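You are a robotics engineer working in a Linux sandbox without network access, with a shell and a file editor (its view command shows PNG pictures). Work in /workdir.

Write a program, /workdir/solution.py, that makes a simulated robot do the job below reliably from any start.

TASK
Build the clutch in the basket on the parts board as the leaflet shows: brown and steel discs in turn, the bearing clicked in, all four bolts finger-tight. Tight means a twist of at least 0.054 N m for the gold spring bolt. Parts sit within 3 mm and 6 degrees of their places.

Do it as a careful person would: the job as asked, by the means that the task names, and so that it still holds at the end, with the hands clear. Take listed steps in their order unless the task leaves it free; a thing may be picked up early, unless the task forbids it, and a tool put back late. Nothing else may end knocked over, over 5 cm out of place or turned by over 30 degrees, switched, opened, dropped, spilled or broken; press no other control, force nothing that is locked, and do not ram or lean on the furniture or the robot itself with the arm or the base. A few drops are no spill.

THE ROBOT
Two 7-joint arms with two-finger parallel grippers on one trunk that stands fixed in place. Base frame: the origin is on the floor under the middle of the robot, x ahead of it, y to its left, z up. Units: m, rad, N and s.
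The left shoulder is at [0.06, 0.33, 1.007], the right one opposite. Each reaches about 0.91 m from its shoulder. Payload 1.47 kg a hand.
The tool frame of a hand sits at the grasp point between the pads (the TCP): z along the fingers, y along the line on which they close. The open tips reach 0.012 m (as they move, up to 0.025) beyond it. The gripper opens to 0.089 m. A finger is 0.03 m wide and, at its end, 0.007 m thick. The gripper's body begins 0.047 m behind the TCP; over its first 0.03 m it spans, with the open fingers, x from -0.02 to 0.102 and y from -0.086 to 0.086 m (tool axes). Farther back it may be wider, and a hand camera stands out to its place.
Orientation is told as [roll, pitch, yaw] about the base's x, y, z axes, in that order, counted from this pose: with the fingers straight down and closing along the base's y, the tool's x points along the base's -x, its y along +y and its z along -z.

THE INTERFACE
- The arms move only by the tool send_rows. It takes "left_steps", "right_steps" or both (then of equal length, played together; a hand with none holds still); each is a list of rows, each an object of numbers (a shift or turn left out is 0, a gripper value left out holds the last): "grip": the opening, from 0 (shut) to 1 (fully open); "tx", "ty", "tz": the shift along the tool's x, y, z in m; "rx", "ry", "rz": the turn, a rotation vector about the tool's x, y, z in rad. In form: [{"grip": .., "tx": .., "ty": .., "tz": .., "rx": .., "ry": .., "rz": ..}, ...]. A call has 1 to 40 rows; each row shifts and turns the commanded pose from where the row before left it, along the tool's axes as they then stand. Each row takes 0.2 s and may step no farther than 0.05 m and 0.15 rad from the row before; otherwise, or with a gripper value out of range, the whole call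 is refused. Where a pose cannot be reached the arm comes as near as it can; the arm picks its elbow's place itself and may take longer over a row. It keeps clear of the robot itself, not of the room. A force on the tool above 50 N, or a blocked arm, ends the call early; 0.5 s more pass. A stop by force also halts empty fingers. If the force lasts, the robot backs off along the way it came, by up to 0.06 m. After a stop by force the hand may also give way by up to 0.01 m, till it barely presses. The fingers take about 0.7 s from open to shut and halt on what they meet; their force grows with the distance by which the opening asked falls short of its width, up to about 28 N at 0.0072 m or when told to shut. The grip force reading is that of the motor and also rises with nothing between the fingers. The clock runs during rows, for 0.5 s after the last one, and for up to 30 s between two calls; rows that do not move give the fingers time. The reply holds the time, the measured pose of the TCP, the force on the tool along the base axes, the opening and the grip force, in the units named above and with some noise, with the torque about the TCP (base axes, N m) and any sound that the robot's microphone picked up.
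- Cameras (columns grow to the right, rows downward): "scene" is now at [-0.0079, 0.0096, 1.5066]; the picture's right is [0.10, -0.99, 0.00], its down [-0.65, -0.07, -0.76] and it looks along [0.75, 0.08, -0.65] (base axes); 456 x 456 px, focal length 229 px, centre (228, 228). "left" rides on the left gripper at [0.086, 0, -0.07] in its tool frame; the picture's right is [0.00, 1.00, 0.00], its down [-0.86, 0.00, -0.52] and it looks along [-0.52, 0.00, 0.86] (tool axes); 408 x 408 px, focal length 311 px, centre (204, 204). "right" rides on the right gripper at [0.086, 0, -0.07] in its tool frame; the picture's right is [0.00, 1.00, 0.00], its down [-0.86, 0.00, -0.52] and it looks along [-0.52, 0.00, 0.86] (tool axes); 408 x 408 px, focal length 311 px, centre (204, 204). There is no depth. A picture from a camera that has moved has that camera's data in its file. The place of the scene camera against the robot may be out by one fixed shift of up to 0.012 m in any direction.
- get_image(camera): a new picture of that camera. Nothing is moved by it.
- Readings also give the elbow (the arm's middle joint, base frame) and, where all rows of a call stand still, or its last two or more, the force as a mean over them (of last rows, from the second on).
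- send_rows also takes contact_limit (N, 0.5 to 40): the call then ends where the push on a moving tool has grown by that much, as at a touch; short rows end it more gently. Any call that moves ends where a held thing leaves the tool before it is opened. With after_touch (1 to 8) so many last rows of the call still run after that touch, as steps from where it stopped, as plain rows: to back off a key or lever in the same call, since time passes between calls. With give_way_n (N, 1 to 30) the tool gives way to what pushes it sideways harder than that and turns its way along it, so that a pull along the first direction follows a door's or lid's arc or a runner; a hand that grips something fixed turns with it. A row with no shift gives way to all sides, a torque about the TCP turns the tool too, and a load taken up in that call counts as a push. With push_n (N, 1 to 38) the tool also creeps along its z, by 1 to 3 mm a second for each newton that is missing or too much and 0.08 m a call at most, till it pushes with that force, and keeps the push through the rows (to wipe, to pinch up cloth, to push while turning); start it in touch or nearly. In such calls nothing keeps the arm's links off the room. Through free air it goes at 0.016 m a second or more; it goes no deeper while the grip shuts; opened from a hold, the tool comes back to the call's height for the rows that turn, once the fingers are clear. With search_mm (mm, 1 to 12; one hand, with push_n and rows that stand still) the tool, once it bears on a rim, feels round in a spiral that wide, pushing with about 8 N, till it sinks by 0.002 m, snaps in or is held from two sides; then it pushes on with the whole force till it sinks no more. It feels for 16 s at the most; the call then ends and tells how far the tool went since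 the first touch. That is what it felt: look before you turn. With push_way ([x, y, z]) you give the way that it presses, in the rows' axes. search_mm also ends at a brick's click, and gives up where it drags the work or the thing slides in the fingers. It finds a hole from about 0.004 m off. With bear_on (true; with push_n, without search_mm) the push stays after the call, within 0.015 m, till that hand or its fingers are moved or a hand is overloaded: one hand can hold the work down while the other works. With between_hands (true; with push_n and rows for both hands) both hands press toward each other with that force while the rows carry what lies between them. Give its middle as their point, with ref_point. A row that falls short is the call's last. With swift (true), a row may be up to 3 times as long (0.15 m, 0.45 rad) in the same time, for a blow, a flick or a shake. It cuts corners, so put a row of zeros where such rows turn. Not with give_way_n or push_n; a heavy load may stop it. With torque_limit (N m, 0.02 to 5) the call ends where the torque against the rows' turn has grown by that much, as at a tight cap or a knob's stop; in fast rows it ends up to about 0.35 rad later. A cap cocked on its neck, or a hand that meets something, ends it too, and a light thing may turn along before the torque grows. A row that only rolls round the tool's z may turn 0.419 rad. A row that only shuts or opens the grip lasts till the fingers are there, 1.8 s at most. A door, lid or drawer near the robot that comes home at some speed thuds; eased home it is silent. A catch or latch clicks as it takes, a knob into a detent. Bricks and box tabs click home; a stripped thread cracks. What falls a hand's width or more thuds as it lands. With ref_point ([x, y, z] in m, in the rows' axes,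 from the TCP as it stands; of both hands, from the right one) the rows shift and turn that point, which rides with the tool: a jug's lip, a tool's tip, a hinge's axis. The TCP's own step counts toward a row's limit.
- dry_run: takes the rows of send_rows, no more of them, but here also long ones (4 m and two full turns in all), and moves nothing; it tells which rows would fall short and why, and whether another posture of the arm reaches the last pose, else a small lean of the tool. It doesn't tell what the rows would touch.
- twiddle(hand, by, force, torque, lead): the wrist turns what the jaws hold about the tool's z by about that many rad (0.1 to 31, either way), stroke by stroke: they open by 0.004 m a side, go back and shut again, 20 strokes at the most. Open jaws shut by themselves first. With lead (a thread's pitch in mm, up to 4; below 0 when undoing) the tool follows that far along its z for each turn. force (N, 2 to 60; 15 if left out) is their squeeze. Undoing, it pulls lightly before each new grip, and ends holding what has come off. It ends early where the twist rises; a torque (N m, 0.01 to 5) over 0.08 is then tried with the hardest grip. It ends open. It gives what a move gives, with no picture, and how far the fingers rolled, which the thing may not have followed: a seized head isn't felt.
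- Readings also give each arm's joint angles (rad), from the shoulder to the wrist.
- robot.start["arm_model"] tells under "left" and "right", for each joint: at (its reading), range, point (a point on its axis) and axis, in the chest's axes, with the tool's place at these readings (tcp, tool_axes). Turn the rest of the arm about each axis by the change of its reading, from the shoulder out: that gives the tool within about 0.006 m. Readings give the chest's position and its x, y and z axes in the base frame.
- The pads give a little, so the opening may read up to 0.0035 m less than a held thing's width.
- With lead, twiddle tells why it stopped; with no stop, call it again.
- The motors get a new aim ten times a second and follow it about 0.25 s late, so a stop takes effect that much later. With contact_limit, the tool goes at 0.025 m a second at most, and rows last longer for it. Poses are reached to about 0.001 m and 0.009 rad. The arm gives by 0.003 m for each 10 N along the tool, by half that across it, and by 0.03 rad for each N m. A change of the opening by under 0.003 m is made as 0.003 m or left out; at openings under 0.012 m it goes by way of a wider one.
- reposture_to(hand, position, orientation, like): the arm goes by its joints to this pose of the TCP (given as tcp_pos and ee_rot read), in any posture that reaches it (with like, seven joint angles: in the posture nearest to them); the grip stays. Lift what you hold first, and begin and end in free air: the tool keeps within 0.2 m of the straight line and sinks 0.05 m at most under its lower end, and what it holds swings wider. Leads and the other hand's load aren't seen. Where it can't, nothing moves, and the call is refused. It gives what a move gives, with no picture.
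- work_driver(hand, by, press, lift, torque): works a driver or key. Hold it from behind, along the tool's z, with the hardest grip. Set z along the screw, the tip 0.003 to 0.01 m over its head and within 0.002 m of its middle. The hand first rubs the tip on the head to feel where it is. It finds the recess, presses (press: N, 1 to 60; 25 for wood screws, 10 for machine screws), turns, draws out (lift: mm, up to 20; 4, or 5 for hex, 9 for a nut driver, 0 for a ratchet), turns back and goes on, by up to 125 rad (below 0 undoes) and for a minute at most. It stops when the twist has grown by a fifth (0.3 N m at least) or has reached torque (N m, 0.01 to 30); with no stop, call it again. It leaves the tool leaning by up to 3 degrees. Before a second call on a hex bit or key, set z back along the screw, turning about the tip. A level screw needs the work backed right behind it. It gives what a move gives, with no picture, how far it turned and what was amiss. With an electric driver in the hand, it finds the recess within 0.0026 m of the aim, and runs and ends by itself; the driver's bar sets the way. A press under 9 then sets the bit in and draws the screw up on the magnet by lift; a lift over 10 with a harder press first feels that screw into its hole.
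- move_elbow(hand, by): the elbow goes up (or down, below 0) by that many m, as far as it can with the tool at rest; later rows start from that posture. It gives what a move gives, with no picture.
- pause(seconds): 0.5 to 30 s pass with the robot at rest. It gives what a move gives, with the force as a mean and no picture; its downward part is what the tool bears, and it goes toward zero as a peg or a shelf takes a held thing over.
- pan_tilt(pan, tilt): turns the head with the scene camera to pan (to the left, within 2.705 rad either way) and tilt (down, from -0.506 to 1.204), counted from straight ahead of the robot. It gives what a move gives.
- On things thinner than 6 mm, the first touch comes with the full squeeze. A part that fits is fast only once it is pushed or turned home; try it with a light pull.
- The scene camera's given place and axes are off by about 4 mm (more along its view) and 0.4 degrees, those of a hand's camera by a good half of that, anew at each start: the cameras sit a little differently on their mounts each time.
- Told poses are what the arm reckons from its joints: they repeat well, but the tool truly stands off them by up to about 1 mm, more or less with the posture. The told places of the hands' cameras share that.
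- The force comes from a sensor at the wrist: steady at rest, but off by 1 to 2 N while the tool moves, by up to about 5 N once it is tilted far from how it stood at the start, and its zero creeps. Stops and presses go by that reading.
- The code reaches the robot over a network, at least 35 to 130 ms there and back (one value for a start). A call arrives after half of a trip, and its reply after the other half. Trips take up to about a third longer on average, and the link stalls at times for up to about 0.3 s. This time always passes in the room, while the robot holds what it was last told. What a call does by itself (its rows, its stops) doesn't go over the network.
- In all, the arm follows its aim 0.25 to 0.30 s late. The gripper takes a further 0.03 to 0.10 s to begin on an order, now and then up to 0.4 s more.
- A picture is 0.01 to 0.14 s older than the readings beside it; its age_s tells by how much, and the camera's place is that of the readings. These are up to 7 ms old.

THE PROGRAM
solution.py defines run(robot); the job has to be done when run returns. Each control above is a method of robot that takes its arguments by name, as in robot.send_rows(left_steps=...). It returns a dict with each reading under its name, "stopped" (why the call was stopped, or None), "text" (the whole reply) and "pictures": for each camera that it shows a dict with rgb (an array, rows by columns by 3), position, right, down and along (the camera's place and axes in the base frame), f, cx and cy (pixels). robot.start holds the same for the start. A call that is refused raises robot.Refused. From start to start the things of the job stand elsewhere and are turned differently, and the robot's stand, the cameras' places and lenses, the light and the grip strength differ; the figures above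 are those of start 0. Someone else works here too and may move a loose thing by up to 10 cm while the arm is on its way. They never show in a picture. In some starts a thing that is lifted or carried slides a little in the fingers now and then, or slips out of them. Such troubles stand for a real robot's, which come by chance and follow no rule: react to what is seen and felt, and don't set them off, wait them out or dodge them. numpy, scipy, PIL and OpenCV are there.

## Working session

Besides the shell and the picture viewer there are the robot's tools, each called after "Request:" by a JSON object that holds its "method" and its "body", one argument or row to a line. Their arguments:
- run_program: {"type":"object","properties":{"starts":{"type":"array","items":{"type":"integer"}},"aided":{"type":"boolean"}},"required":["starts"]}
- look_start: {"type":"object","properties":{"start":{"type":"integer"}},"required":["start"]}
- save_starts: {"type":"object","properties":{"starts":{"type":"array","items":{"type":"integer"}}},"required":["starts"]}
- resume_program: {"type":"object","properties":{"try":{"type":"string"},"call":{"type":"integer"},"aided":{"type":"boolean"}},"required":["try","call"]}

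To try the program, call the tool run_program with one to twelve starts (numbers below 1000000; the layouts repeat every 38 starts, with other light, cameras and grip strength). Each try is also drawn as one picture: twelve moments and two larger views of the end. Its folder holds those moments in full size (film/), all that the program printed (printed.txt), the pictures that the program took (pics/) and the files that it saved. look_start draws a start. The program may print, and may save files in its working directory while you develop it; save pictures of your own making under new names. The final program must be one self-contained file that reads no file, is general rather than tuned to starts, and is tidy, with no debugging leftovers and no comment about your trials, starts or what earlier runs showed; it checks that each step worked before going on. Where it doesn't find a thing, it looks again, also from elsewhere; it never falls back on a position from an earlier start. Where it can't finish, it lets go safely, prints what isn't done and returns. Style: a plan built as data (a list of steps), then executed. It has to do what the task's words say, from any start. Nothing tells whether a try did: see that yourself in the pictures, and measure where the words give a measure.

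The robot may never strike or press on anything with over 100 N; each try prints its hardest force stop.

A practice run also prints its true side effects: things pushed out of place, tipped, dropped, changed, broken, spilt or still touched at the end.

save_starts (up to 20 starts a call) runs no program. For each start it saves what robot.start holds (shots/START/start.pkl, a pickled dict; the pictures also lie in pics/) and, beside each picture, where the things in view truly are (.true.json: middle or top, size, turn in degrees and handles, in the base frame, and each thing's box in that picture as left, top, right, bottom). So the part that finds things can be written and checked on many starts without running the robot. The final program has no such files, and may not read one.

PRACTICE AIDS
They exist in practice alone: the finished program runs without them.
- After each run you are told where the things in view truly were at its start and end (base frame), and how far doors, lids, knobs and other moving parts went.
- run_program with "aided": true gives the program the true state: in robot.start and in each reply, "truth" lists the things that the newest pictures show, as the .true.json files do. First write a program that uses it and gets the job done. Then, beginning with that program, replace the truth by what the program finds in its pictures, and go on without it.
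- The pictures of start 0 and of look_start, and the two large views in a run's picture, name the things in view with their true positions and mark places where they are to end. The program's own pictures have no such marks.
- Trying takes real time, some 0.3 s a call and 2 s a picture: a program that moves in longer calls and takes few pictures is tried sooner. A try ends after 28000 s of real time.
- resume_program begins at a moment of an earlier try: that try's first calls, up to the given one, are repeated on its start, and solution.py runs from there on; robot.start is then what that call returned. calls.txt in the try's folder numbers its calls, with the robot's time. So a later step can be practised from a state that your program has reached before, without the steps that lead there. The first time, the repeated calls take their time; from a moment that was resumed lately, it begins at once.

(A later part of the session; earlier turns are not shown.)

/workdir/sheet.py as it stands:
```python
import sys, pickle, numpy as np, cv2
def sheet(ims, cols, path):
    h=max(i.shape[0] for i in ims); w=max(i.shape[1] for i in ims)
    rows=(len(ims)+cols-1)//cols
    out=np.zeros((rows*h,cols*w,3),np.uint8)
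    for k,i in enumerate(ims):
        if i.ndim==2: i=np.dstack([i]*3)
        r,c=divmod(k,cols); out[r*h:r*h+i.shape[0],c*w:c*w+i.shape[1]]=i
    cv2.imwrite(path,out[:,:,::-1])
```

```bash
cd /workdir && cat src/g_grips.py src/h_eyes.py
```

```text
# --------------------------------------------------------------------------- choosing grips

STEEPEST_HAND = 62 * DEG
HOVER = shift(z=-55 * MM)  # from a gripping pose back to where the camera has the part in view
LET_GO = 4.5 * MM  # by how much the fingers open in the basket
RESTAGE_COST = 4.0


@dataclass(frozen=True, eq=False)
class Grip:
    tool: np.ndarray  # the tool's pose in the part's frame
    width: float
    lean: float  # of the tool against the part's axis
    cost: float


def grips_of(kind):
    """The ways in which the pads can take a part by one of its handles and touch nothing wider."""
    def covered(points, margin):
        local = carry(inverse(tool), points)
        return (np.abs(local[:, 0]) < PAD_HALF + margin) & (local[:, 2] < tip_reach(2 * radius) + margin)

    grips, most = [], {PLATE: 30, BEARING: 45, SPRING: 90}.get(kind, 165)
    for low, high, radius in kind.body[list(kind.handles)]:
        middle = (low + high) / 2
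        bites = [(middle, 0.0), (middle, 2 * MM), (middle, 4 * MM)] if high - low < 0.02 else [(high - 6 * MM, 3 * MM), (middle, 3 * MM)]
        wider = [edge_points(np.array([-1, 1]) * np.sqrt(r ** 2 - radius ** 2), (0, 0), (a, b), MM) for a, b, r in kind.body if r > radius]
        for lean, (height, depth), offset in itertools.product(ticks(most, 15) * DEG, bites, (0, -7, 7, -11, 11)):
            tool = shift(z=height) @ spin(Y, lean) @ pose(axes=HAND_DOWN) @ shift(offset * MM, 0, depth - tip_reach(2 * radius))
            contact = covered(np.linspace(low, high, 20)[:, None] * Z, -0.6 * MM).mean() * (high - low)
            if contact >= min(2.9 * MM, 0.85 * (high - low)) and not any(covered(points, 1.2 * MM).any() for points in wider):
                grips.append(Grip(tool, 2 * radius, lean, 1.5 * ramp(contact, 7 * MM, 2 * MM) + 0.5 * (offset / 11) ** 2))
    return grips


def symmetries_of(kind):
    """The turns that leave a part as it is."""
    rolls = [spin(Z, angle * DEG) for angle in range(0, 360, 90 if kind is PLATE else 15)]
    flip = shift(z=kind.length) @ spin(Y, np.pi)
    return np.array(rolls + [flip @ roll for roll in rolls if kind is SPRING])


def nearest_alike(where, like, kind):
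    """The same placing of a part as where, turned as nearly as it can be like another pose."""
    if kind is PLATE:
        return min(where @ symmetries_of(kind), key=lambda turned: norm(rotation_vector(inverse(like) @ turned)))
    axis = where[:3, 2] * np.sign(where[:3, 2] @ like[:3, 2])
    return aligned(Part(kind, where).middle - axis * kind.length / 2, axis, like[:3, 1])


@dataclass
class Reach:
    """For each arm and grip, the best tool pose at which a part has a certain pose, and its cost."""
    where: np.ndarray
    costs: np.ndarray
    tools: np.ndarray


@dataclass
class Move:
    arm: Arm
    grip: Grip
    start: np.ndarray  # the part's pose as it is taken
    end: np.ndarray  # and as it is let go
    settled: np.ndarray  # where it then comes to lie; None if that is its goal
    cost: float


class Planner:
    """Finds the arm, the grip and, if need be, a stop on the table that bring a part to a goal."""

    def __init__(self, arms, bench, part):
        self.arms, self.bench, self.part, self.kind = arms, bench, part, part.kind
        self.room = bench.heights(without=part)
        self.grips = grips_of(part.kind)
        self.quality = np.array([grip.cost for grip in self.grips])
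        self.leans = np.array([grip.lean for grip in self.grips])

    def reach(self, where, slack=0.0, opening=None):
        """Rates all grips on the part at a pose, or at up to slack above it."""
        kind, room = self.kind, self.room
        turned = where @ symmetries_of(kind)
        if tilt_of(where) > 25 * DEG and tilt_of(where) < 155 * DEG:
            turned = turned[np.abs(turned[:, 2, 1]) < 0.3]
        tools = turned[None] @ np.array([grip.tool for grip in self.grips])[:, None]
        steepness = np.pi - tilt_of(tools)
        costs = np.where(steepness < STEEPEST_HAND, 1.5 * (steepness / STEEPEST_HAND) ** 2, np.inf)
        widths = np.array([grip.width for grip in self.grips])
        for width in set(widths):
            which = np.nonzero(np.isfinite(costs) & (widths == width)[:, None])
            spread = width + opening if opening else kind.opening
            gaps = room.finger_gap(tools[which], spread, 0)
            raised = np.maximum(0, 0.8 * MM - gaps)
            tools[which] = moved(tools[which], np.minimum(raised, slack)[:, None] * Z)
            costs[which] += np.where(raised > slack, np.inf, 1.5 * raised / (slack + MM))
            which = np.nonzero(np.isfinite(costs) & (widths == width)[:, None])
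            points = carry(tools[which], finger_points(spread))
            costs[which] += sum(0.7 * ramp(room.gap(points, berth).min(-1), 2 * MM, -MM) for berth in (2, 4))

        families = sorted(set(self.leans))
        family = np.searchsorted(families, self.leans)
        totals = np.full((len(self.arms), len(families), len(turned)), np.inf)
        best = np.array([np.where((family == f)[:, None], costs, np.inf).argmin(0) for f in range(len(families))])
        f, r = np.nonzero(np.isfinite(costs[best, np.arange(len(turned))]) & (family[best] == np.arange(len(families))[:, None]))
        if len(f):
            samples = tools[best[f, r], r]
            gaps = np.minimum(room.gap(carry(samples, body_points(kind.opening)), 8).min(1),
                              room.hand_gap(samples @ HOVER, kind.opening, 3))
            for a, arm in enumerate(self.arms):
                totals[a, f, r] = arm.chain.solve(samples, room)[1] + np.where(gaps < 6 * MM, np.inf, ramp(gaps, 20 * MM, 6 * MM))
        costs = costs + totals[:, family]
        return Reach(where, costs.min(2), tools[np.arange(len(self.grips)), costs.argmin(2)])

    def stops(self):
        """Ways to let the part go on a free spot, each rated as it then lies and as it is let go."""
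        kind, stops = self.kind, []
        for spot, azimuth in itertools.product(self.bench.free_spots(kind, self.room), np.arange(0, 360, 60)):
            def lying(tilt):
                axis = Z * np.cos(tilt * DEG) + heading(yaw_of(self.bench.board) + azimuth * DEG) * np.sin(tilt * DEG)
                return self.room.resting(kind, along_axis(spot, axis, kind))

            for rest, releases in kind.rests:
                if rest or not azimuth:
                    settled = self.reach(lying(rest))
                stops += [(settled, self.reach(lying(tilt), 3 * MM), abs(tilt - rest) / 12) for tilt in releases if tilt or not azimuth]
        return stops

    def next_move(self, goal, slack):
        """The next move of the part on its way to a goal, or to up to slack above it."""
        pick, fit = self.reach(self.part.pose), self.reach(goal, slack, LET_GO)
        options = [(fit.costs + (self.leans / (25 * DEG)) ** 2, fit, None)]
        if (pick.costs + self.quality + options[0][0]).min() > RESTAGE_COST + 1.5:
            for _ in range(3):
                to_go = np.min([costs for costs, _, _ in options], 0) + self.quality
                options[1:] = [(release.costs + risk + RESTAGE_COST + (settled.costs + to_go).min(), release, settled.where)
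                               for settled, release, risk in self.stops]
        totals = np.array([costs for costs, _, _ in options]) + pick.costs + self.quality
        for index in np.argsort(totals, axis=None)[:200]:
            option, a, g = np.unravel_index(index, totals.shape)
            arm, (_, release, settled) = self.arms[a], options[option]
            tools = np.array([pick.tools[a, g], release.tools[a, g]])
            if np.isfinite(totals[option, a, g]) and np.isfinite(arm.chain.solve(np.vstack([tools, tools @ HOVER]), self.room)[1]).all():
                return Move(arm, self.grips[g], *(tools @ inverse(self.grips[g].tool)), settled, totals[option, a, g])
        raise Setback(f"no grip takes the {self.kind.name} from where it lies")


# --------------------------------------------------------------------------- looking round

SMALL_PARTS = {PLATE: 1, BEARING: 1, SPRING: 4, BOLT: 4, PIN: 1}
SURVEY = [(-0.08, -0.33), (0.11, -0.33), (0.11, -0.13), (-0.08, -0.13), (-0.10, 0.06), (0.11, 0.06)]


class Worker:
    """The robot with what it knows of the bench: finds things and measures them."""

    def __init__(self, robot):
        self.robot, self.readings = robot, dict(robot.start)
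        self.bench = Bench(level(0.6, 0.1, MAT_HEIGHT))
        self.both = [Arm(robot, side, self.readings, self.bench) for side in ("left", "right")]
        self.arms = []  # those whose cameras are calibrated
        self.active = None

    def use(self, arm):
        """Makes room for one arm to work."""
        if arm is not self.active:
            for other in self.both:
                if other is not arm:
                    other.park()
            self.active = arm
        return arm

    def easiest(self, rate, arms=None):
        """Of the arms, the one for which rate(arm) gives the least cost: arm, tool pose, posture."""
        rated = [(*rate(arm), arm) for arm in arms or self.arms]
        cost, tool, angles, arm = min(rated, key=lambda option: option[0] + 1.5 * (option[3] is not self.active))
        if np.isinf(cost):
            raise Setback("no arm reaches where it is needed")
        return self.use(arm), tool, angles

    def look(self, target, distance, elevation, unlike=(), arms=None):
        """Takes a picture of a point, from another side than the given pictures."""
        eyes = [shot.eye for shot in unlike]
        arm, tool, angles = self.easiest(lambda arm: arm.view_of(target, distance, elevation * DEG, eyes), arms)
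        arm.travel(tool, angles, FULL_OPENING)
        return arm.shoot()

    def find_board(self):
        """Finds the board roughly with the scene camera, turning the head if it must."""
        for pan, tilt in (None, None), (0.2, 0.8), (0.7, 0.8), (-0.4, 0.8):
            if pan is not None:
                self.robot.pan_tilt(pan=pan, tilt=tilt)
            shot = Shot(self.robot.get_image(camera="scene")["pictures"]["scene"])
            board, match = match_pattern([shot], woodiness, board_pattern, np.array([0.6, 0.1, MAT_HEIGHT]), 0.6,
                                         ticks(75 * DEG, 5 * DEG), 8 * MM)
            if match > 0.5:
                return self.bench.set_board(board)
        raise Setback("the parts board isn't in sight")

    def calibrate(self, arm):
        """Finds how a hand's camera sits on its mount, by rolling the wrist over the basket."""
        bench = self.bench
        target = bench.basket[:3, 3] + 0.04 * Z
        outward, tilts = unit((target - arm.chain.shoulder) * (1, 1, 0)), np.arange(0, 50, 5)[:, None] * DEG
        tools = [aligned(target - 0.09 * way, way, np.cross(outward, Z)) for way in outward * np.sin(tilts) - Z * np.cos(tilts)]
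        cost, tool, angles = arm.best_of(np.array(tools), 3 * tilts[:, 0])
        if np.isinf(cost):
            return []
        shots, sense = [], np.sign(arm.chain.axes[6] @ arm.chain.tool_axes[:, 2])
        for wrist in np.linspace(2.4, -2.4, 5) * np.copysign(1, arm.angles[6]):
            goal = tool @ spin(Z, sense * (wrist - angles[6]))
            if bench.heights().hand_gap(goal[None], FULL_OPENING, 6)[0] > 12 * MM:
                self.use(arm).travel(goal, np.append(angles[:6], wrist), FULL_OPENING)
                shots.append(arm.shoot())
        if len(shots) < 3:
            return []
        board, _ = match_pattern(shots, woodiness, mat_pattern, bench.board[:3, 3], 0.04, yaw_of(bench.board) + ticks(8 * DEG, DEG), 2 * MM)
        for outline, play, reaches in (MAT_OUTLINE, 10, (10, 5, 3, 2)), (np.vstack([MAT_OUTLINE, BASKET_OUTLINE]), 3, (3, 2, 1.5, 1.5)):
            sightings = sightings_of(shots, outline, board, Bench(board).heights())
            board, share, change = fit_edges(sightings, board, (play, play, 1, 0.3, 0.3, 2), reaches, (3, 3, 3, 0.4, 0.4, 0.4))
            arm.mount = arm.mount @ change
        if share < 0.55:
            arm.mount = np.eye(4)
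            raise Setback(f"the {arm.side} camera doesn't show the basket clearly")
        bench.set_board(level(*board[:3, 3], yaw_of(board)))
        ring = carry(bench.board, np.array([point for point in circle(0.115, BOARD_TOP, 100) if point[1] < 0.1]))
        colours = np.vstack([shot.sample(shot.rgb, shot.project(ring))[shot.shows(shot.project(ring))] for shot in shots]) + 4
        arm.wood = np.median(np.log(colours[:, ::2] / colours[:, 1:2]), 0)
        return shots

    def get_bearings(self, _):
        """Finds board, leaflet and parts, and calibrates the hands' cameras."""
        self.find_board()
        shots = [shot for arm in self.both for shot in self.calibrate(arm)]
        self.arms = [arm for arm in self.both if any(shot.arm is arm for shot in shots)]
        if not self.arms:
            raise Setback("no arm reaches the basket")
        self.find_leaflet(shots)
        self.survey()

    def find_leaflet(self, shots):
        board = self.bench.board
        leaflet, match = match_pattern(shots, paleness, leaflet_pattern, (board @ shift(0.2, 0, TABLE_TOP))[:3, 3], 0.09,
                                       yaw_of(board) + ticks(24 * DEG, 2 * DEG), 5 * MM)
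        if match > 0.6:
            self.bench.leaflet = leaflet

    def survey(self):
        """Looks over the board and round it, and notes where small parts lie."""
        bench, shots = self.bench, []
        for x, y in SURVEY:
            shots.append(self.look((bench.board @ shift(x, y))[:3, 3], 0.28, 70))
        self.find_leaflet(shots)
        bench.loose = [part for part in bench.loose if part.kind not in SMALL_PARTS]
        for kind, count in SMALL_PARTS.items():
            missing = count - sum(part.kind is kind for part in bench.fitted)
            for rank, (likelihood, middle) in enumerate(spot_parts(shots, kind, bench)):
                if missing and (rank < missing or likelihood > 0.2):
                    bench.loose.append(Part(kind, pose(middle - kind.length / 2 * Z)))

    def find(self, kind):
        """A loose part of this kind, with its pose measured from close by."""
        for surveyed in False, True:
            if surveyed:
                self.survey()
            for part in [part for part in self.bench.loose if part.kind is kind]:
                if self.inspect(part):
                    return part
                self.bench.loose.remove(part)
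        raise Setback(f"no {kind.name} is to be seen")

    def inspect(self, part):
        """Works out from two close pictures how a part lies; False if they don't show it."""
        shots = [self.look(part.middle, 0.17, 55)]
        for elevation in 38, 60:
            shots.append(self.look(part.middle, 0.17, elevation, shots, [shots[0].arm]))
            for pair in itertools.combinations(shots, 2):
                where = self.make_out(part, pair) if pair[1] is shots[-1] else None
                if where is not None:
                    part.pose, part.shots = where, list(pair)
                    return True
        return False

    def make_out(self, part, shots):
        room = self.bench.heights(without=part)
        if part.kind is PLATE:
            where = room.resting(PLATE, pose(part.middle))
            where = scan(sightings_of(shots, PLATE_OUTLINE, where, None), where, 12 * MM, 45 * DEG, 1.5 * MM, 27 * MM)
            return self.measure_plate(shots, where)
        study = Study(part.kind, shots, room)
        where = study.any_pose(part.middle)
        return where if study.agrees(where) else None

    def measure_plate(self, shots, where, play=(3, 3, 2, 1, 1, 5)):
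        """The plate's pose, from near the given one; None if the pictures don't show it there."""
        bench = Bench(self.bench.board, self.bench.leaflet)
        bench.basket, bench.loose = self.bench.basket, [Part(PLATE, where)]
        where, share, _ = fit_edges(sightings_of(shots, PLATE_OUTLINE, where, bench.heights()), where, play, (5, 3, 2, 1.5))
        return where if share > 0.35 else None

    def confirm(self, part, shot):
        """Measures a part once more with the picture that the hand takes just before it grips."""
        shots = [other for other in part.shots if other.arm is shot.arm] + [shot]
        if part.kind is PLATE:
            where = self.measure_plate([shot], part.pose)
        else:
            room = self.bench.heights(without=part)
            study = Study(part.kind, shots, room)
            where = study.at_rest(study.refine(study.settle(part.pose, 6)[1], (3, 3, 3, 4, 4, 0)))
            where = where if Study(part.kind, [shot], room).agrees(where) else None
        if where is None:
            raise Setback(f"the {part.kind.name} is no longer where it was")
        return where

    def measure_basket(self, shot):
        """Measures the basket as the arm of this picture sees it in its present posture."""
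        bench, room = self.bench, self.bench.heights()
        where = bench.basket
        for span in 0, 12 * MM:
            sightings = sightings_of([shot], BASKET_OUTLINE, where, room)
            where = scan(sightings, where, span, span / 0.08)
            found, share, _ = fit_edges(sightings, where, (3, 3, 1.5, 0, 0, 2), (5, 3, 2, 1.5))
            if share > 0.45:
                bench.basket = found
                return
        raise Setback("the basket isn't where it was")
```

```bash
cd /workdir && cat src/i_work.py src/j_plan.py
```

```text
# --------------------------------------------------------------------------- fitting the parts

@dataclass(frozen=True)
class Socket:
    """Levels in the basket, for the lower end of a part on its way in."""
    rim: float  # the highest thing that it can catch on
    inside: float  # below this it is in
    slack: float  # it may be let go so far above its seat


SOCKETS = {PLATE: Socket(POST_TOP, 46 * MM, 18 * MM), BEARING: Socket(50.3 * MM, 48.3 * MM, 2.5 * MM),
           SPRING: Socket(POST_TOP, 36 * MM, 7 * MM), BOLT: Socket(POST_TOP, 53.8 * MM, 2 * MM),
           PIN: Socket(52 * MM, 48 * MM, 2.5 * MM)}
PROBES = [probe for i, j, _ in grid_points(range(-4, 5), range(-4, 5)).reshape(-1, 3)
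          for probe in [0.8 * MM * (i * X + j * heading(60 * DEG))] if norm(probe) < 2.6 * MM]
DISC_BITE, DISC_PITCH = 6.5 * MM, 22 * DEG
RING_GRIP = 73.5 * MM  # the opening at which the fingers' backs hold a disc from inside
TIGHT_TORQUE, TIGHT_BOLT = 0.10, 43 * MM


class Fitter(Worker):
    """The skills that put the clutch together."""

    def level_of(self, where):
        return where[2, 3] - self.bench.basket[2, 3]

    def overhead(self, point, tips, width, yaws, arms=None):
        """The easiest arm and pose, fingers pointing down, with the tips at a level over a point of the basket."""
        spot, leans = (self.bench.basket @ shift(*point[:2], tips))[:3, 3], np.repeat([0, 2, 4, 6], len(yaws))

        def rate(arm):
            across = unit(np.cross(spot - arm.chain.shoulder, Z))
            tools = np.array([pose(spot) @ spin(across, lean * DEG) @ spin(Z, yaw_of(self.bench.basket) + yaw)
                              @ pose(axes=HAND_DOWN) @ shift(z=-tip_reach(width)) for lean, yaw in zip(leans, itertools.cycle(yaws))])
            over = arm.chain.solve(moved(tools, 25 * MM * Z), self.bench.heights())[1]
            return arm.best_of(tools, over + 0.3 * leans ** 2, checked=False)
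        return self.easiest(rate, arms)

    def hover_over(self, arm, tool, angles, width):
        """Looks at the basket from over a tool pose in it; gives that pose anew, and the picture."""
        local = inverse(self.bench.basket) @ tool
        way, posture = arm.lifted(tool, angles, 55 * MM)
        arm.travel(way[-1], posture, width)
        shot = arm.shoot()
        self.measure_basket(shot)
        return self.bench.basket @ local, shot

    # ----- small parts

    def grasp(self, arm, part, where, tool, width):
        """Comes down on a part, whose pose is where, shuts the fingers on it and lifts it."""
        arm.move(moved(tool, 30 * MM * Z), step=0.02)
        arm.settle(moved(tool, 9 * MM * Z), 0.02)
        if arm.feel(tool, 4):
            arm.rise(0.5 * MM)
            if (arm.tool - tool)[2, 3] > 2.5 * MM:
                raise Setback(f"the fingers met something on their way to the {part.kind.name}")
        if not max(width - 3.5 * MM, 0.4 * MM) < arm.grip(0) < width + 2 * MM:
            arm.grip(part.kind.opening)
            raise Setback(f"the fingers missed the {part.kind.name}")
        self.bench.loose.remove(part)
        arm.load = Part(part.kind, inverse(arm.aim) @ where)

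    def take(self, part, move):
        arm = self.use(move.arm)
        arm.travel(move.start @ move.grip.tool @ HOVER, width=part.kind.opening)
        shot = arm.shoot()
        if part.shots[0].arm is not arm:
            part.shots = [self.look(part.middle, 0.17, 50, [shot], [arm])]
            return self.take(part, move)
        where = nearest_alike(self.confirm(part, shot), move.start, part.kind)
        self.grasp(arm, part, where, where @ move.grip.tool, move.grip.width)
        arm.rise(30 * MM, 0.01)

    def put_down(self, arm, where):
        """Sets the held part down on the board."""
        tool, kind = where @ inverse(arm.load.pose), arm.load.kind
        arm.travel(moved(tool, 30 * MM * Z))
        arm.move(moved(tool, 6 * MM * Z), step=0.015)
        arm.feel(moved(tool, -4 * MM * Z))
        arm.let_go(kind.opening)
        arm.rise(35 * MM, 0.01)

    def plate_offset(self, shot, seat):
        """How far a seat on the pressure plate is from its place, as the plate has some play."""
        basket, plate = self.bench.basket, next(part for part in self.bench.fitted if part.kind is PLATE)
        sightings = sightings_of([shot], PLATE_OUTLINE, basket @ plate.pose, self.bench.heights())
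        where, share, _ = fit_edges(sightings, basket @ plate.pose, (0.7, 0.7, 1, 0, 0, 1.5))
        offset = carry(inverse(basket) @ where @ inverse(plate.pose), np.array([seat]))[0] - seat
        return offset * (1, 1, 0) * (share > 0.35)

    def insert(self, move, seat):
        """Lowers the held part into its place, feeling round for the way in, and lets it go."""
        arm, bench = move.arm, self.bench
        kind, socket = arm.load.kind, SOCKETS[arm.load.kind]
        end = inverse(bench.basket) @ move.end
        above = moved(end, (socket.rim + 3 * MM - end[2, 3]) * Z)
        hover = bench.basket @ above @ inverse(arm.load.pose) @ shift(z=-30 * MM)
        arm.travel(hover)
        shot = arm.shoot().without(Part(kind, arm.tool @ arm.load.pose))
        self.measure_basket(shot)
        offset = self.plate_offset(shot, seat) if kind in (BEARING, SPRING, PIN) else 0
        untried, levels = list(PROBES), {}
        while min(levels.values(), default=np.inf) > socket.inside:
            if not untried:
                raise Setback(f"the {kind.name} doesn't go in")
            deepest = [probe for probe, found in levels.items() if found < min(levels.values()) + 3 * MM]
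            probe = untried.pop(norm(untried - np.mean(deepest or [(0, 0, 0)], 0)).argmin())
            start, goal = (bench.basket @ moved(where, offset + probe) @ inverse(arm.load.pose) for where in (above, end))
            if levels:
                arm.move(moved(arm.aim, (start - arm.aim)[2, 3] * Z), start, step=0.015)
            else:
                arm.settle(start, 0.015)
            arm.feel(moved(goal, -2 * MM * Z))
            levels[tuple(probe)] = self.level_of(arm.tool @ arm.load.pose)
        arm.let_go(move.grip.width + LET_GO)
        arm.rise(20 * MM, 0.01)
        bench.fitted.append(Part(kind, pose(seat)))
        arm.travel(arm.aim @ shift(z=-35 * MM))
        arm.grip(FULL_OPENING)
        arm.shoot()

    def fit_part(self, step):
        """Brings a small part or the plate to its seat, by way of the board if it has to be turned."""
        part = self.find(step.kind)
        planner = Planner(self.arms, self.bench, part)
        for _ in range(6):
            move = planner.next_move(self.bench.basket @ pose(step.seat), SOCKETS[step.kind].slack)
            self.take(part, move)
            if move.settled is None:
                return self.insert(move, step.seat)
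            self.put_down(move.arm, move.end)
            part.pose = move.settled
            self.bench.loose.insert(0, part)
            if not self.inspect(part):
                raise Setback(f"the {step.kind.name} didn't stay where it was put down")
        raise Setback(f"the {step.kind.name} can't be turned the right way up")

    def click_bearing(self, step):
        """Presses the bearing home with the shut finger tips."""
        arm, tool, angles = self.overhead(step.seat, step.seat[2] + BEARING.length, 0, np.arange(4) * 90 * DEG)
        tool, _ = self.hover_over(arm, tool, angles, FULL_OPENING)
        arm.grip(0)
        arm.move(moved(tool, 6 * MM * Z), step=0.02)
        touched = arm.feel(moved(tool, -3 * MM * Z))
        for force in (30, 37) if touched else ():
            if not self.clicked():
                arm.send([{}] * 15, push_n=force)
        arm.send([{"tz": -0.01}] * 5)
        arm.aim = arm.tool
        if not self.clicked():
            raise Setback("the bearing didn't click")
        self.bench.fitted[-1].pose = pose(step.seat)

    def clicked(self):
        return any("snap" in sound or "click" in sound for arm in self.both for sound in arm.heard)

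    def tighten_bolt(self, step):
        """Turns a bolt in by its head until it is finger-tight, and feels that it is down."""
        flange, width = BOLT.body[1, 1], 16 * MM
        arm, tool, angles = self.overhead(step.seat, step.seat[2] + flange, width, np.arange(12) * 30 * DEG)
        tool, _ = self.hover_over(arm, tool, angles, width)

        def bolt_level():
            arm.feel(moved(arm.aim, (tool[2, 3] - 3 * MM - arm.aim[2, 3]) * Z))
            found = self.level_of(arm.tool) - tip_reach(width) - flange
            arm.rise(1.5 * MM)
            return found

        arm.settle(moved(tool, 20 * MM * Z), 0.02)
        if bolt_level() > SOCKETS[BOLT].inside:
            raise Setback("the bolt isn't in its hole")
        for _ in range(6):
            stopped = arm.call("twiddle", hand=arm.side, by=15, lead=1.0, torque=TIGHT_TORQUE)["stopped"]
            if stopped:
                break
        arm.aim = arm.tool
        arm.grip(width)
        arm.rise(2 * MM)
        down = bolt_level() < step.seat[2] + 1.8 * MM
        arm.rise(15 * MM)
        arm.rise(25 * MM)
        if not (stopped and "twist" in stopped and down):
            raise Setback("the bolt isn't tight")
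        self.bench.fitted[-1].pose = pose(step.seat)

    # ----- discs

    def take_disc(self, kind):
        """Draws a disc out of the rack by the top of its rim."""
        bench = self.bench
        disc = next(part for part in bench.loose if part.kind is kind)
        rim = shift(0, 0, DISC_OUTSIDE - DISC_BITE)
        leans = np.repeat(np.arange(0, 18, 2.5), 2) * DEG
        grips = np.array([rim @ spin(Y, -lean) @ aligned(tip_reach(kind.length) * Z, -Z, side * X)
                          for lean, side in zip(leans, itertools.cycle((-1, 1)))])
        centre = level(*disc.middle, yaw_of(bench.board))
        arm, tool, angles = self.easiest(lambda arm: arm.best_of(centre @ grips @ shift(z=-40 * MM), 40 * leans, checked=False))
        grip = inverse(disc.pose) @ tool @ shift(z=40 * MM)
        arm.travel(tool @ spin(Z, -np.sign(angles[6]) * 55 * DEG), width=kind.opening)
        shot = arm.shoot()
        face = kind.length * (disc.pose[:3, 2] @ (shot.eye - disc.middle) > 0)
        where, share, _ = fit_edges(sightings_of([shot], disc_outline(kind, face), disc.pose, bench.heights(without=disc)), disc.pose, (2, 2, 2, 1, 1, 1), (4, 3, 2, 1.5))
        tool = moved(disc.pose @ grip, Part(kind, where).middle - disc.middle)
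        arm.move(tool @ shift(z=-40 * MM))
        held = moved(tool @ aligned((0, 0, tip_reach(kind.length) + DISC_OUTSIDE - DISC_BITE), Y, Z) @ shift(z=-kind.length / 2), 0)
        self.grasp(arm, disc, held, tool, kind.length)
        arm.move(arm.aim @ shift(z=-33 * MM), step=0.01)
        out = moved(arm.aim, 0.042 * Z - 0.13 * bench.board[:3, 1])
        if arm.reaches(out):
            arm.move(out, step=0.02)
        return arm

    def lay_disc(self, arm, offset, far_edge):
        """Slants the held disc over the basket, sets its far edge down and lets it drop."""
        bench, kind = self.bench, arm.load.kind
        middle = arm.load.middle
        tools = np.array([bench.basket @ spin(Z, azimuth) @ shift(*far_edge) @ spin(Y, DISC_PITCH) @ shift(-DISC_OUTSIDE)
                          @ aligned((0, 0, 0), X, side * Z) @ pose(-middle)
                          for azimuth in offset + np.arange(8) * 45 * DEG for side in (-1, 1)])
        blocked = bench.heights().gap(carry(tools, body_points(0.01)), 6).min(1) < 5 * MM
        _, hover, angles = self.easiest(lambda arm: arm.best_of(moved(tools, 35 * MM * Z), np.where(blocked, np.inf, 0), checked=False), [arm])
        local = inverse(bench.basket) @ moved(hover, -35 * MM * Z)
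        arm.travel(hover, angles)
        self.measure_basket(arm.shoot().without(Part(kind, arm.tool @ arm.load.pose)))
        tool = bench.basket @ local
        arm.move(moved(tool, 30 * MM * Z))
        if arm.feel(tool, 4) and (arm.tool - tool)[2, 3] > 4 * MM:
            raise Setback(f"the {kind.name} catches on the basket")
        if kind is BROWN:
            arm.let_go(14 * MM)
            frame = bench.basket @ spin(Z, np.arctan2(local[1, 2], local[0, 2]))
            tips = arm.aim @ shift(z=tip_reach(14 * MM))
            lowered = pose((frame @ shift(-46.3 * MM, 0, 62 * MM))[:3, 3], (spin(frame[:3, 1], 20 * DEG) @ tips)[:3, :3])
            arm.move(*between(tips, lowered, 4 * MM) @ shift(z=-tip_reach(14 * MM)))
        else:
            arm.let_go(9 * MM)
        arm.move(arm.aim @ shift(z=-20 * MM), step=3 * MM)

    def look_into_basket(self, yaws=np.arange(8) * 45 * DEG):
        arm, tool, angles = self.overhead((0, 0), 40 * MM, FULL_OPENING, yaws)
        return self.hover_over(arm, tool, angles, FULL_OPENING)[1]

    def fit_steel(self, step):
        arm = self.take_disc(STEEL)
        self.lay_disc(arm, 22.5 * DEG, (DISC_OUTSIDE - 1.4 * MM, 0, step.seat[2] + 2.5 * MM))
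        self.look_into_basket()
        self.bench.fitted.append(Part(STEEL, pose(step.seat)))

    def fit_brown(self, step):
        bench = self.bench
        arm = self.take_disc(BROWN)
        self.lay_disc(arm, 0.0, (51.6 * MM, 0, WALL_TOP + 3.5 * MM))
        disc = Part(BROWN, bench.basket @ level(0, 0, WALL_TOP, 22.5 * DEG))
        bench.loose.insert(0, disc)
        shot = self.look_into_basket(np.arange(4) * 90 * DEG)
        where = bench.basket @ level(0, 0, WALL_TOP, 22.5 * DEG)
        sightings = sightings_of([shot], disc_outline(BROWN, BROWN.length), where, None)
        where = scan(sightings, where, 10 * MM, 10 * DEG)
        disc.pose, share, _ = fit_edges(sightings, where, (2, 2, 0.5, 0, 0, 3))
        self.drop_in(shot.arm, disc)
        arm.shoot()
        bench.fitted.append(Part(BROWN, pose(step.seat)))

    def drop_in(self, arm, disc):
        """Takes a disc that lies on top of the basket from inside, turns its tabs to the slots and lets it slide down."""
        bench = self.bench
        posts = carry(bench.basket, POSTS + POST_TOP * Z)
        tools = np.array([aligned(disc.middle + 13 * MM * disc.pose[:3, 2], -disc.pose[:3, 2], heading(yaw_of(bench.basket) + k * np.pi / 2))
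                          for k in range(4)])
        spans = np.abs(carry(inverse(tools), posts)[..., 1]).max(1) + POST_RADIUS
        _, tool, angles = arm.best_of(tools, 8 * ramp(spans, 28 * MM, RING_GRIP / 2) ** 2, checked=False)
        width = RING_GRIP / 2 + np.abs(carry(inverse(tool), posts)[:, 1]).max() + POST_RADIUS
        arm.move(tool @ HOVER)
        arm.grip(width)
        arm.move(tool @ shift(z=-22 * MM))
        if arm.feel(tool, 4) and norm((arm.tool - tool)[:3, 3]) > 2.5 * MM:
            raise Setback(f"the fingers don't get into the {disc.kind.name}")
        arm.grip(RING_GRIP + 7 * MM)
        turn = wrapped(yaw_of(disc.pose) - yaw_of(bench.basket), 45 * DEG)
        centred = aligned(bench.basket[:3, 3] + 62.7 * MM * Z, -Z, tool[:3, 1])
        arm.rise(3.5 * MM)
        arm.move(centred, *between(centred, centred @ spin(Z, turn), turn=0.06), step=4 * MM)
        arm.feel(moved(arm.aim, -8.5 * MM * Z))
        arm.grip(64 * MM)
        bench.loose.remove(disc)
        arm.rise(20 * MM, 0.01)
        arm.move(centred @ shift(z=-50 * MM))
        arm.grip(FULL_OPENING)

    # ----- when something goes wrong

    def set_aside(self, arm):
        """Puts the held part down on a free spot of the board, the same way up."""
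        bench, kind, room = self.bench, arm.load.kind, self.bench.heights()
        axes = pose(axes=(arm.aim @ arm.load.pose)[:3, :3])
        places = np.array([room.resting(kind, pose(spot) @ spin(Z, yaw) @ axes)
                           for spot in bench.free_spots(kind, room) for yaw in np.arange(8) * 45 * DEG])
        tools = places @ inverse(arm.load.pose)
        tools = moved(tools, np.maximum(0, MM - room.finger_gap(tools, kind.opening, 0))[:, None] * Z)
        _, tool, _ = self.easiest(lambda arm: arm.best_of(tools, 0, checked=False), [arm])
        part = Part(kind, tool @ arm.load.pose)
        self.put_down(arm, part.pose)
        bench.loose.insert(0, part)

    def make_safe(self):
        """Lifts the working hand clear and puts down what it holds."""
        arm = self.active
        if arm:
            arm.aim = arm.tool
            with contextlib.suppress(Setback):
                arm.rise(24 * MM, 0.01)
                arm.rise(20 * MM)
            with contextlib.suppress(Setback):
                if arm.load and arm.load.kind in SMALL_PARTS:
                    self.set_aside(arm)


# --------------------------------------------------------------------------- the plan

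@dataclass(frozen=True)
class Step:
    name: str
    skill: object  # a method of Fitter
    kind: Kind = None
    seat: tuple = (0, 0, 0)  # of the part's lower end, in the basket's frame


def disc_step(layer):
    seat = 0, 0, STACK_FLOOR + layer // 2 * (BROWN.length + STEEL.length) + layer % 2 * BROWN.length
    kind, skill = (STEEL, Fitter.fit_steel) if layer % 2 else (BROWN, Fitter.fit_brown)
    return Step(f"{kind.name} {layer // 2 + 1}", skill, kind, seat)


PLAN = [
    Step("finding the parts", Fitter.get_bearings),
    *[disc_step(layer) for layer in range(7)],
    Step("pressure plate", Fitter.fit_part, PLATE, (0, 0, 24.3 * MM)),
    Step("bearing", Fitter.fit_part, BEARING, (0, 0, 45 * MM)),
    Step("clicking the bearing in", Fitter.click_bearing, BEARING, (0, 0, 43.8 * MM)),
    *[Step(f"spring {n}", Fitter.fit_part, SPRING, (x, y, 26 * MM)) for n, (x, y, _) in enumerate(POSTS, 1)],
    *[step for n, (x, y, _) in enumerate(POSTS, 1)
      for step in (Step(f"bolt {n}", Fitter.fit_part, BOLT, (x, y, 49 * MM)),
                   Step(f"tightening bolt {n}", Fitter.tighten_bolt, BOLT, (x, y, 43 * MM)))],
    Step("lifter pin", Fitter.fit_part, PIN, (0, 0, 44 * MM)),
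]
TRIES = 3


def attempt(fitter, step):
    """Tries a step until it has worked; False if it won't."""
    for _ in range(TRIES):
        try:
            step.skill(fitter, step)
            return True
        except Setback as setback:
            print(f"{step.name}: {setback}")
            fitter.make_safe()
    return False


def run(robot):
    fitter = Fitter(robot)
    for number, step in enumerate(PLAN):
        if not attempt(fitter, step):
            print("Not done:", ", ".join(step.name for step in PLAN[number:]))
            break
    for arm in fitter.both:
        with contextlib.suppress(Setback):
            arm.park()
```

```bash
cd /workdir && cat dev/h.py dev/lib.py dev/v.py dev/ed.py dev/x3.py; ls runs | tail -30; du -sh runs; df -h . | tail -1
```

```text
# ---- development harness
import pickle, time, traceback, base64, inspect as _inspect
LOG = []; STATE = dict(step="", calls=0); TRUTH = {}
np.set_printoptions(precision=2, suppress=True, linewidth=200)
_print = print; LINES = []
def print(*a):
    LINES.append(" ".join(map(str, a)))
def _note(reply):
    tr = reply.get("truth") if hasattr(reply, "get") else None
    if tr is not None:
        TRUTH["now"] = tr["things"] if isinstance(tr, dict) else tr
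class Counted:
    def __init__(self, robot): self._r = robot; self.start = robot.start; self.Refused = robot.Refused
    def __getattr__(self, name):
        def f(**kw):
            STATE["calls"] += 1
            r = getattr(self._r, name)(**kw); _note(r)
            if "heard" in r.get("text", "") or (r.get("stopped") and "as much as was asked" not in r["stopped"]):
                t = r["text"]; print("   !", STATE["calls"], name, (r.get("stopped") or "")[:60], t[t.find("heard"):][:50].replace("\n", " ") if "heard" in t else "")
            return r
        return f
_shoot = Arm.shoot
def shoot(self):
    aim = self.aim; s = _shoot(self); lag = (self.tool - aim)[:3, 3]
    if "truth" in self.robot.start or TRUTH: self.call("pause", seconds=0.5)
    meta = dict(position=s.told[:3, 3], along=s.told[:3, 2], down=s.told[:3, 1], f=s.focal, cx=s.centre[0] + 0.5, cy=s.centre[1] + 0.5); pic = dict(rgb=s.rgb)
    b = self.bench
    LOG.append(dict(tag=_inspect.stack()[1].function + "<" + _inspect.stack()[2].function, step=STATE["step"], side=self.side, meta=meta, call=STATE["calls"],
                    png=cv2.imencode(".png", np.uint8(pic["rgb"]))[1], width=self.width, tool=self.tool, mount=self.mount, wood=self.wood,
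                    lag=lag, truth=TRUTH.get("now"), board=b.board, basket=b.basket, leaflet=b.leaflet,
                    loose=[(p.kind.name, p.pose) for p in b.loose], fitted=[(p.kind.name, p.pose) for p in b.fitted],
                    load=self.load and (self.load.kind.name, self.load.pose)))
    return s
Arm.shoot = shoot
_next = Planner.next_move
def next_move(self, goal, slack):
    m = _next(self, goal, slack)
    t = lambda w: 180.4 - tilt_of(w @ m.grip.tool) / DEG
    if m.settled is not None or abs(m.grip.lean) > 0.01 or tilt_of(self.part.pose) > 0.1:
        print("   move %s tilt %d: %s lean %d w%d tools %d/%d -> %s c%.1f" % (self.kind.name, tilt_of(self.part.pose) / DEG + .5, m.arm.side, round(m.grip.lean / DEG), m.grip.width / MM, t(m.start), t(m.end),
          "seat" if m.settled is None else round(tilt_of(m.end) / DEG), m.cost))
    return m
Planner.next_move = next_move
_feel = Arm.feel
def feel(self, goal, force=3.0):
    r = _feel(self, goal, force)
    lvl = lambda w: (w[2, 3] - self.bench.basket[2, 3]) / MM
    STATE["feel"] = STATE.get("feel", "") + (" %s%.1f" % ("T" if r else "-", lvl(self.tool @ self.load.pose) if self.load else lvl(self.tool) - tip_reach(self.width) / MM))
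    return r
Arm.feel = feel
_grip = Arm.grip
def grip(self, width):
    r = _grip(self, width)
    if width == 0: STATE["feel"] = STATE.get("feel", "") + " g%.1f" % (r / MM)
    return r
Arm.grip = grip
def summary(f, step):
    out = []
    for t in TRUTH.get("now") or []:
        c = carry(inverse(f.bench.basket), np.array([t["centre"]]))[0]
        if step.kind and step.kind.name.split()[0][:5] in t["name"] and norm(c[:2] - step.seat[:2]) < 0.015:
            out.append((c[2], "%s t%d y%d" % (np.round((c - step.seat) / MM - step.kind.length / 2 / MM * Z, 1), t["tilt"], t["yaw"])))
    return max(out)[1] if out else ""
def snapshot(f):
    b = f.bench
    return pickle.dumps(dict(calls=STATE["calls"], board=b.board, basket=b.basket, leaflet=b.leaflet, loose=[(p.kind.name, p.pose) for p in b.loose], fitted=[(p.kind.name, p.pose) for p in b.fitted],
        arms=[(a.mount, a.wood, a.heard, a in f.arms, a is f.active) for a in f.both], readings={k: f.readings[k] for k in ("arm_model", "chest position", "chest axes")}))
def restore(robot, blob):
    s = pickle.loads(base64.b64decode(blob)); K = {k.name: k for k in (BROWN, STEEL, PLATE, BEARING, SPRING, BOLT, PIN)}
    robot.start = {**s["readings"], **robot.start}; STATE["calls"] = s["calls"]
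    f = Fitter(robot); b = f.bench
    b.board, b.basket, b.leaflet = s["board"], s["basket"], s["leaflet"]
    b.loose = [Part(K[n], p) for n, p in s["loose"]]; b.fitted = [Part(K[n], p) for n, p in s["fitted"]]
    for a, (a.mount, a.wood, a.heard, ok, act) in zip(f.both, s["arms"]):
        if ok: f.arms.append(a)
        if act: f.active = a
    return f
RESUME = None; FIRST = 0; LAST = 99; SKIP = ()
def run(robot):
    robot = Counted(robot); states = {}
    f = restore(robot, RESUME) if RESUME else Fitter(robot)
    try:
        for n, step in list(enumerate(PLAN))[FIRST:LAST + 1]:
            if any(s in step.name for s in SKIP): continue
            STATE["step"] = step.name; STATE["feel"] = ""; states[n] = snapshot(f)
            ok = attempt(f, step)
            print(n, step.name, "" if ok else "FAILED", "c%d t%d" % (STATE["calls"], f.readings["clock"]), STATE["feel"][:130], "|", summary(f, step))
            if not ok: break
        else:
            states[n + 1] = snapshot(f)
            for arm in f.both: arm.park()
    except Exception:
        print(traceback.format_exc()[-900:])
    finally:
        pickle.dump(dict(log=LOG, states=states), open("data.pkl", "wb"))
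        open("log.txt", "w").write("\n".join(LINES) + "\n"); _print(LINES[-1][-150:])
import glob, pickle, json, time, sys, os
sys.path.insert(0,'/workdir')
for _f in sorted(glob.glob('/workdir/src/[a-z]_*.py')):
    exec(compile(open(_f).read(), _f, 'exec'))
np.set_printoptions(precision=4, suppress=True, linewidth=200)
from sheet import sheet
Bs=pickle.load(open('/workdir/dev/Bs.pkl','rb'))
def load_start(n): return pickle.load(open(f'/workdir/shots/{n}/start.pkl','rb'))
def datasets(pat='runs/02[234]_start*/data.pkl'):
    for f in sorted(glob.glob('/workdir/'+pat)):
        n=int(f.split('start')[1].split('/')[0]); d=pickle.load(open(f,'rb')); B=Bs[n%38]
        d['true']=level(B[0],B[1],MAT_HEIGHT,B[2]); d['n']=n
        if d['log']: yield d
def draw(shot,pts_list,sc=3,crop=None):
    im=cv2.resize(np.uint8(shot.rgb),None,fx=sc,fy=sc,interpolation=cv2.INTER_CUBIC)
    for pts,col in pts_list:
        for u,v in (shot.project(pts)+0.5)*sc-0.5:
            cv2.circle(im,(int(u*16),int(v*16)),12,col,-1,cv2.LINE_AA,4)
    return im

KINDS={'red clutch spring':SPRING,'gold spring bolt':BOLT,'black lifter pin':PIN,'blue release bearing':BEARING,'four-cup pressure plate':PLATE}
class Fake:
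    def __init__(s,mount,width,wood=WOOD,side='left'): s.mount,s.width,s.wood,s.side=mount,width,wood,side
def cal_shots(d,tags):
    cal=pickle.load(open('/workdir/dev/cal.pkl','rb'))
    for e in d['log']:
        if e['tag'] in tags and (d['n'],e['side']) in cal:
            b,m=cal[d['n'],e['side']]; s=Shot(e['pic'],Fake(m,e['width'])); s.e=e; s.board=level(*b[:3,3],yaw_of(d['true'])); s.off=b[:3,3]-d['true'][:3,3]
            yield s
def wood_of(shots):
    ring=circle(0.115,-0.002,100); ring=ring[ring[:,1]<0.1]
    w=[]
    for s in shots:
        px=s.project(carry(s.board,ring)); w.append(s.sample(cv2.GaussianBlur(s.rgb,None,0.7),px)[s.shows(px)])
    w=np.vstack(w)+4
    return np.median(np.log(w[:,::2]/w[:,1:2]),0)
def all_shots(d,tags):
    woods={side:wood_of([s for s in cal_shots(d,('calib',)) if s.e['side']==side]) for side in ('left','right')}
    out=list(cal_shots(d,tags))
    for s in out: s.arm.wood=woods[s.e['side']]
    return out

KN={k.name:k for k in (BROWN,STEEL,PLATE,BEARING,SPRING,BOLT,PIN)}
def logged(folder):
    d=pickle.load(open(f'/workdir/runs/{folder}/data.pkl','rb')); out=[]
    for e in d['log']:
        s=Shot(dict(e['meta'],rgb=cv2.imdecode(e['png'],1)),Fake(e['mount'],e['width'],e['wood'],e['side'])); s.e=e
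        b=Bench(e['board'],e['leaflet']); b.basket=e['basket']
        b.loose=[Part(KN[n],p) for n,p in e['loose']]; b.fitted=[Part(KN[n],p) for n,p in e['fitted']]
        s.bench=b; s.load=e['load'] and Part(KN[e['load'][0]],e['tool']@e['load'][1]); out.append(s)
    return out
def near_truth(s,word,frame=None,r=0.03):
    frame=s.bench.basket if frame is None else frame
    out=[]
    for t in s.e['truth'] or []:
        c=carry(inverse(frame),np.array([t['centre']]))[0]
        if word in t['name'] and norm(c[:2])<r: out.append((t['name'].split()[0],np.round(c/MM,1).tolist(),t['tilt'],round(t['yaw']-yaw_of(frame)/DEG,1)))
    return out
def mosaic(ims,path,cols=4,size=None):
    from PIL import Image
    if size: ims=[cv2.resize(i,(size,size),interpolation=cv2.INTER_AREA) for i in ims]
    h,w=max(i.shape[0] for i in ims),max(i.shape[1] for i in ims); rows=-(-len(ims)//cols)
    o=np.zeros((rows*h,min(cols,len(ims))*w,3),np.uint8)
    for k,i in enumerate(ims): o[k//cols*h:k//cols*h+i.shape[0],k%cols*w:k%cols*w+i.shape[1]]=i
    Image.fromarray(o).save(path)
def label(im,text):
    im=im.copy(); cv2.putText(im,text,(4,14),0,0.5,(0,0,0),3); cv2.putText(im,text,(4,14),0,0.5,(255,255,0),1); return im
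def offline(folder,shot):
    d=pickle.load(open(f'/workdir/runs/{folder}/data.pkl','rb')); r=pickle.loads(list(d['states'].values())[-1])['readings']
    w=Fitter.__new__(Fitter); w.bench=shot.bench; w.arms=[]
    for side in 'left','right':
        a=Arm.__new__(Arm); a.side=side; a.bench=w.bench; a.chain=Chain(r['arm_model'][side],pose(r['chest position'],np.array(r['chest axes']).T)); w.arms.append(a)
    return w
# v.py folder step-substring | indices... : lists the logged shots of a step, or draws the chosen ones
exec(open('/workdir/dev/lib.py').read())
S=logged(sys.argv[1])
if not sys.argv[2].isdigit():
    print(' '.join(f"{i}:{s.e['tag'].replace('<','<')[:12]}.{s.e['side'][0]}@{s.e['call']}" for i,s in enumerate(S) if sys.argv[2] in s.e['step']))
else:
    idx=[int(a) for a in sys.argv[2:]]
    mosaic([label(draw(S[i],[],1 if len(idx)>2 else 2),f"{i} {S[i].e['tag']}") for i in idx],'/tmp/v.png',3 if len(idx)>4 else 2)
def edit(p,pairs):
    p='/workdir/'+p; s=open(p).read()
    for a,b in pairs:
        assert s.count(a)==1,(p,a,s.count(a)); s=s.replace(a,b)
    open(p,'w').write(s)
def swap(p,start,end,new):
    p='/workdir/'+p; s=open(p).read(); a=s.index(start); b=s.index(end,a) if end else len(s)
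    open(p,'w').write(s[:a]+new+s[b:])
_attempt = attempt
def attempt(f, step):
    if step.kind not in (BROWN, STEEL): return _attempt(f, step)
    try: step.skill(f, step)
    except Setback as e:
        print(step.name, e); arm = f.active; p = (arm.tool @ shift(z=0.07))[:3, 3]
        print("  at", carry(inverse(f.bench.board), p[None])[0] / MM, "tilt", tilt_of(arm.tool) / DEG)
        if arm.load: return False
        f.make_safe(); p[2] = MAT_HEIGHT + 0.03; shots = []
        for el in 70, 55, 55: shots.append(f.look(p, 0.26, el, shots))
        print("  discs", [(t["name"][:5], np.round(carry(inverse(f.bench.board), np.array([t["centre"]]))[0] / MM).tolist(), t["tilt"]) for t in TRUTH["now"] if "disc" in t["name"]])
    return True
_po = Fitter.plate_offset
def plate_offset(self, shot, seat):
    r = _po(self, shot, seat); STATE["feel"] += " P%.1f,%.1f" % tuple(r[:2] / MM); return r
Fitter.plate_offset = plate_offset
024_start51
024_start54
024_start62
024_start65
024_start70
024_start72
026_start10
026_start2
027_start10
027_start2
027_start20
027_start7
028_start10
028_start2
028_start20
028_start7
029_start2
030_start2
031_start1140
031_start1147
031_start1150
031_start1152
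031_start1153
031_start1156
031_start1157
031_start1164
031_start1167
031_start1172
031_start1174
031_start1176
1.6G	runs
/dev/vda        252G  3.2G   78G   4% /
```

```bash
cd /workdir && for n in 1140 1147 1150 1172; do echo "== $n"; grep -v '^   move' runs/031_start$n/log.txt | cut -c1-210 | tail -14; done; echo; cut -c1-160 runs/031_start1176/log.txt
```

```text
== 1140
== 1147
== 1150
== 1172
grep: runs/031_start1140/log.txt: No such file or directory
grep: runs/031_start1147/log.txt: No such file or directory
grep: runs/031_start1150/log.txt: No such file or directory
grep: runs/031_start1172/log.txt: No such file or directory
cut: runs/031_start1176/log.txt: No such file or directory
```

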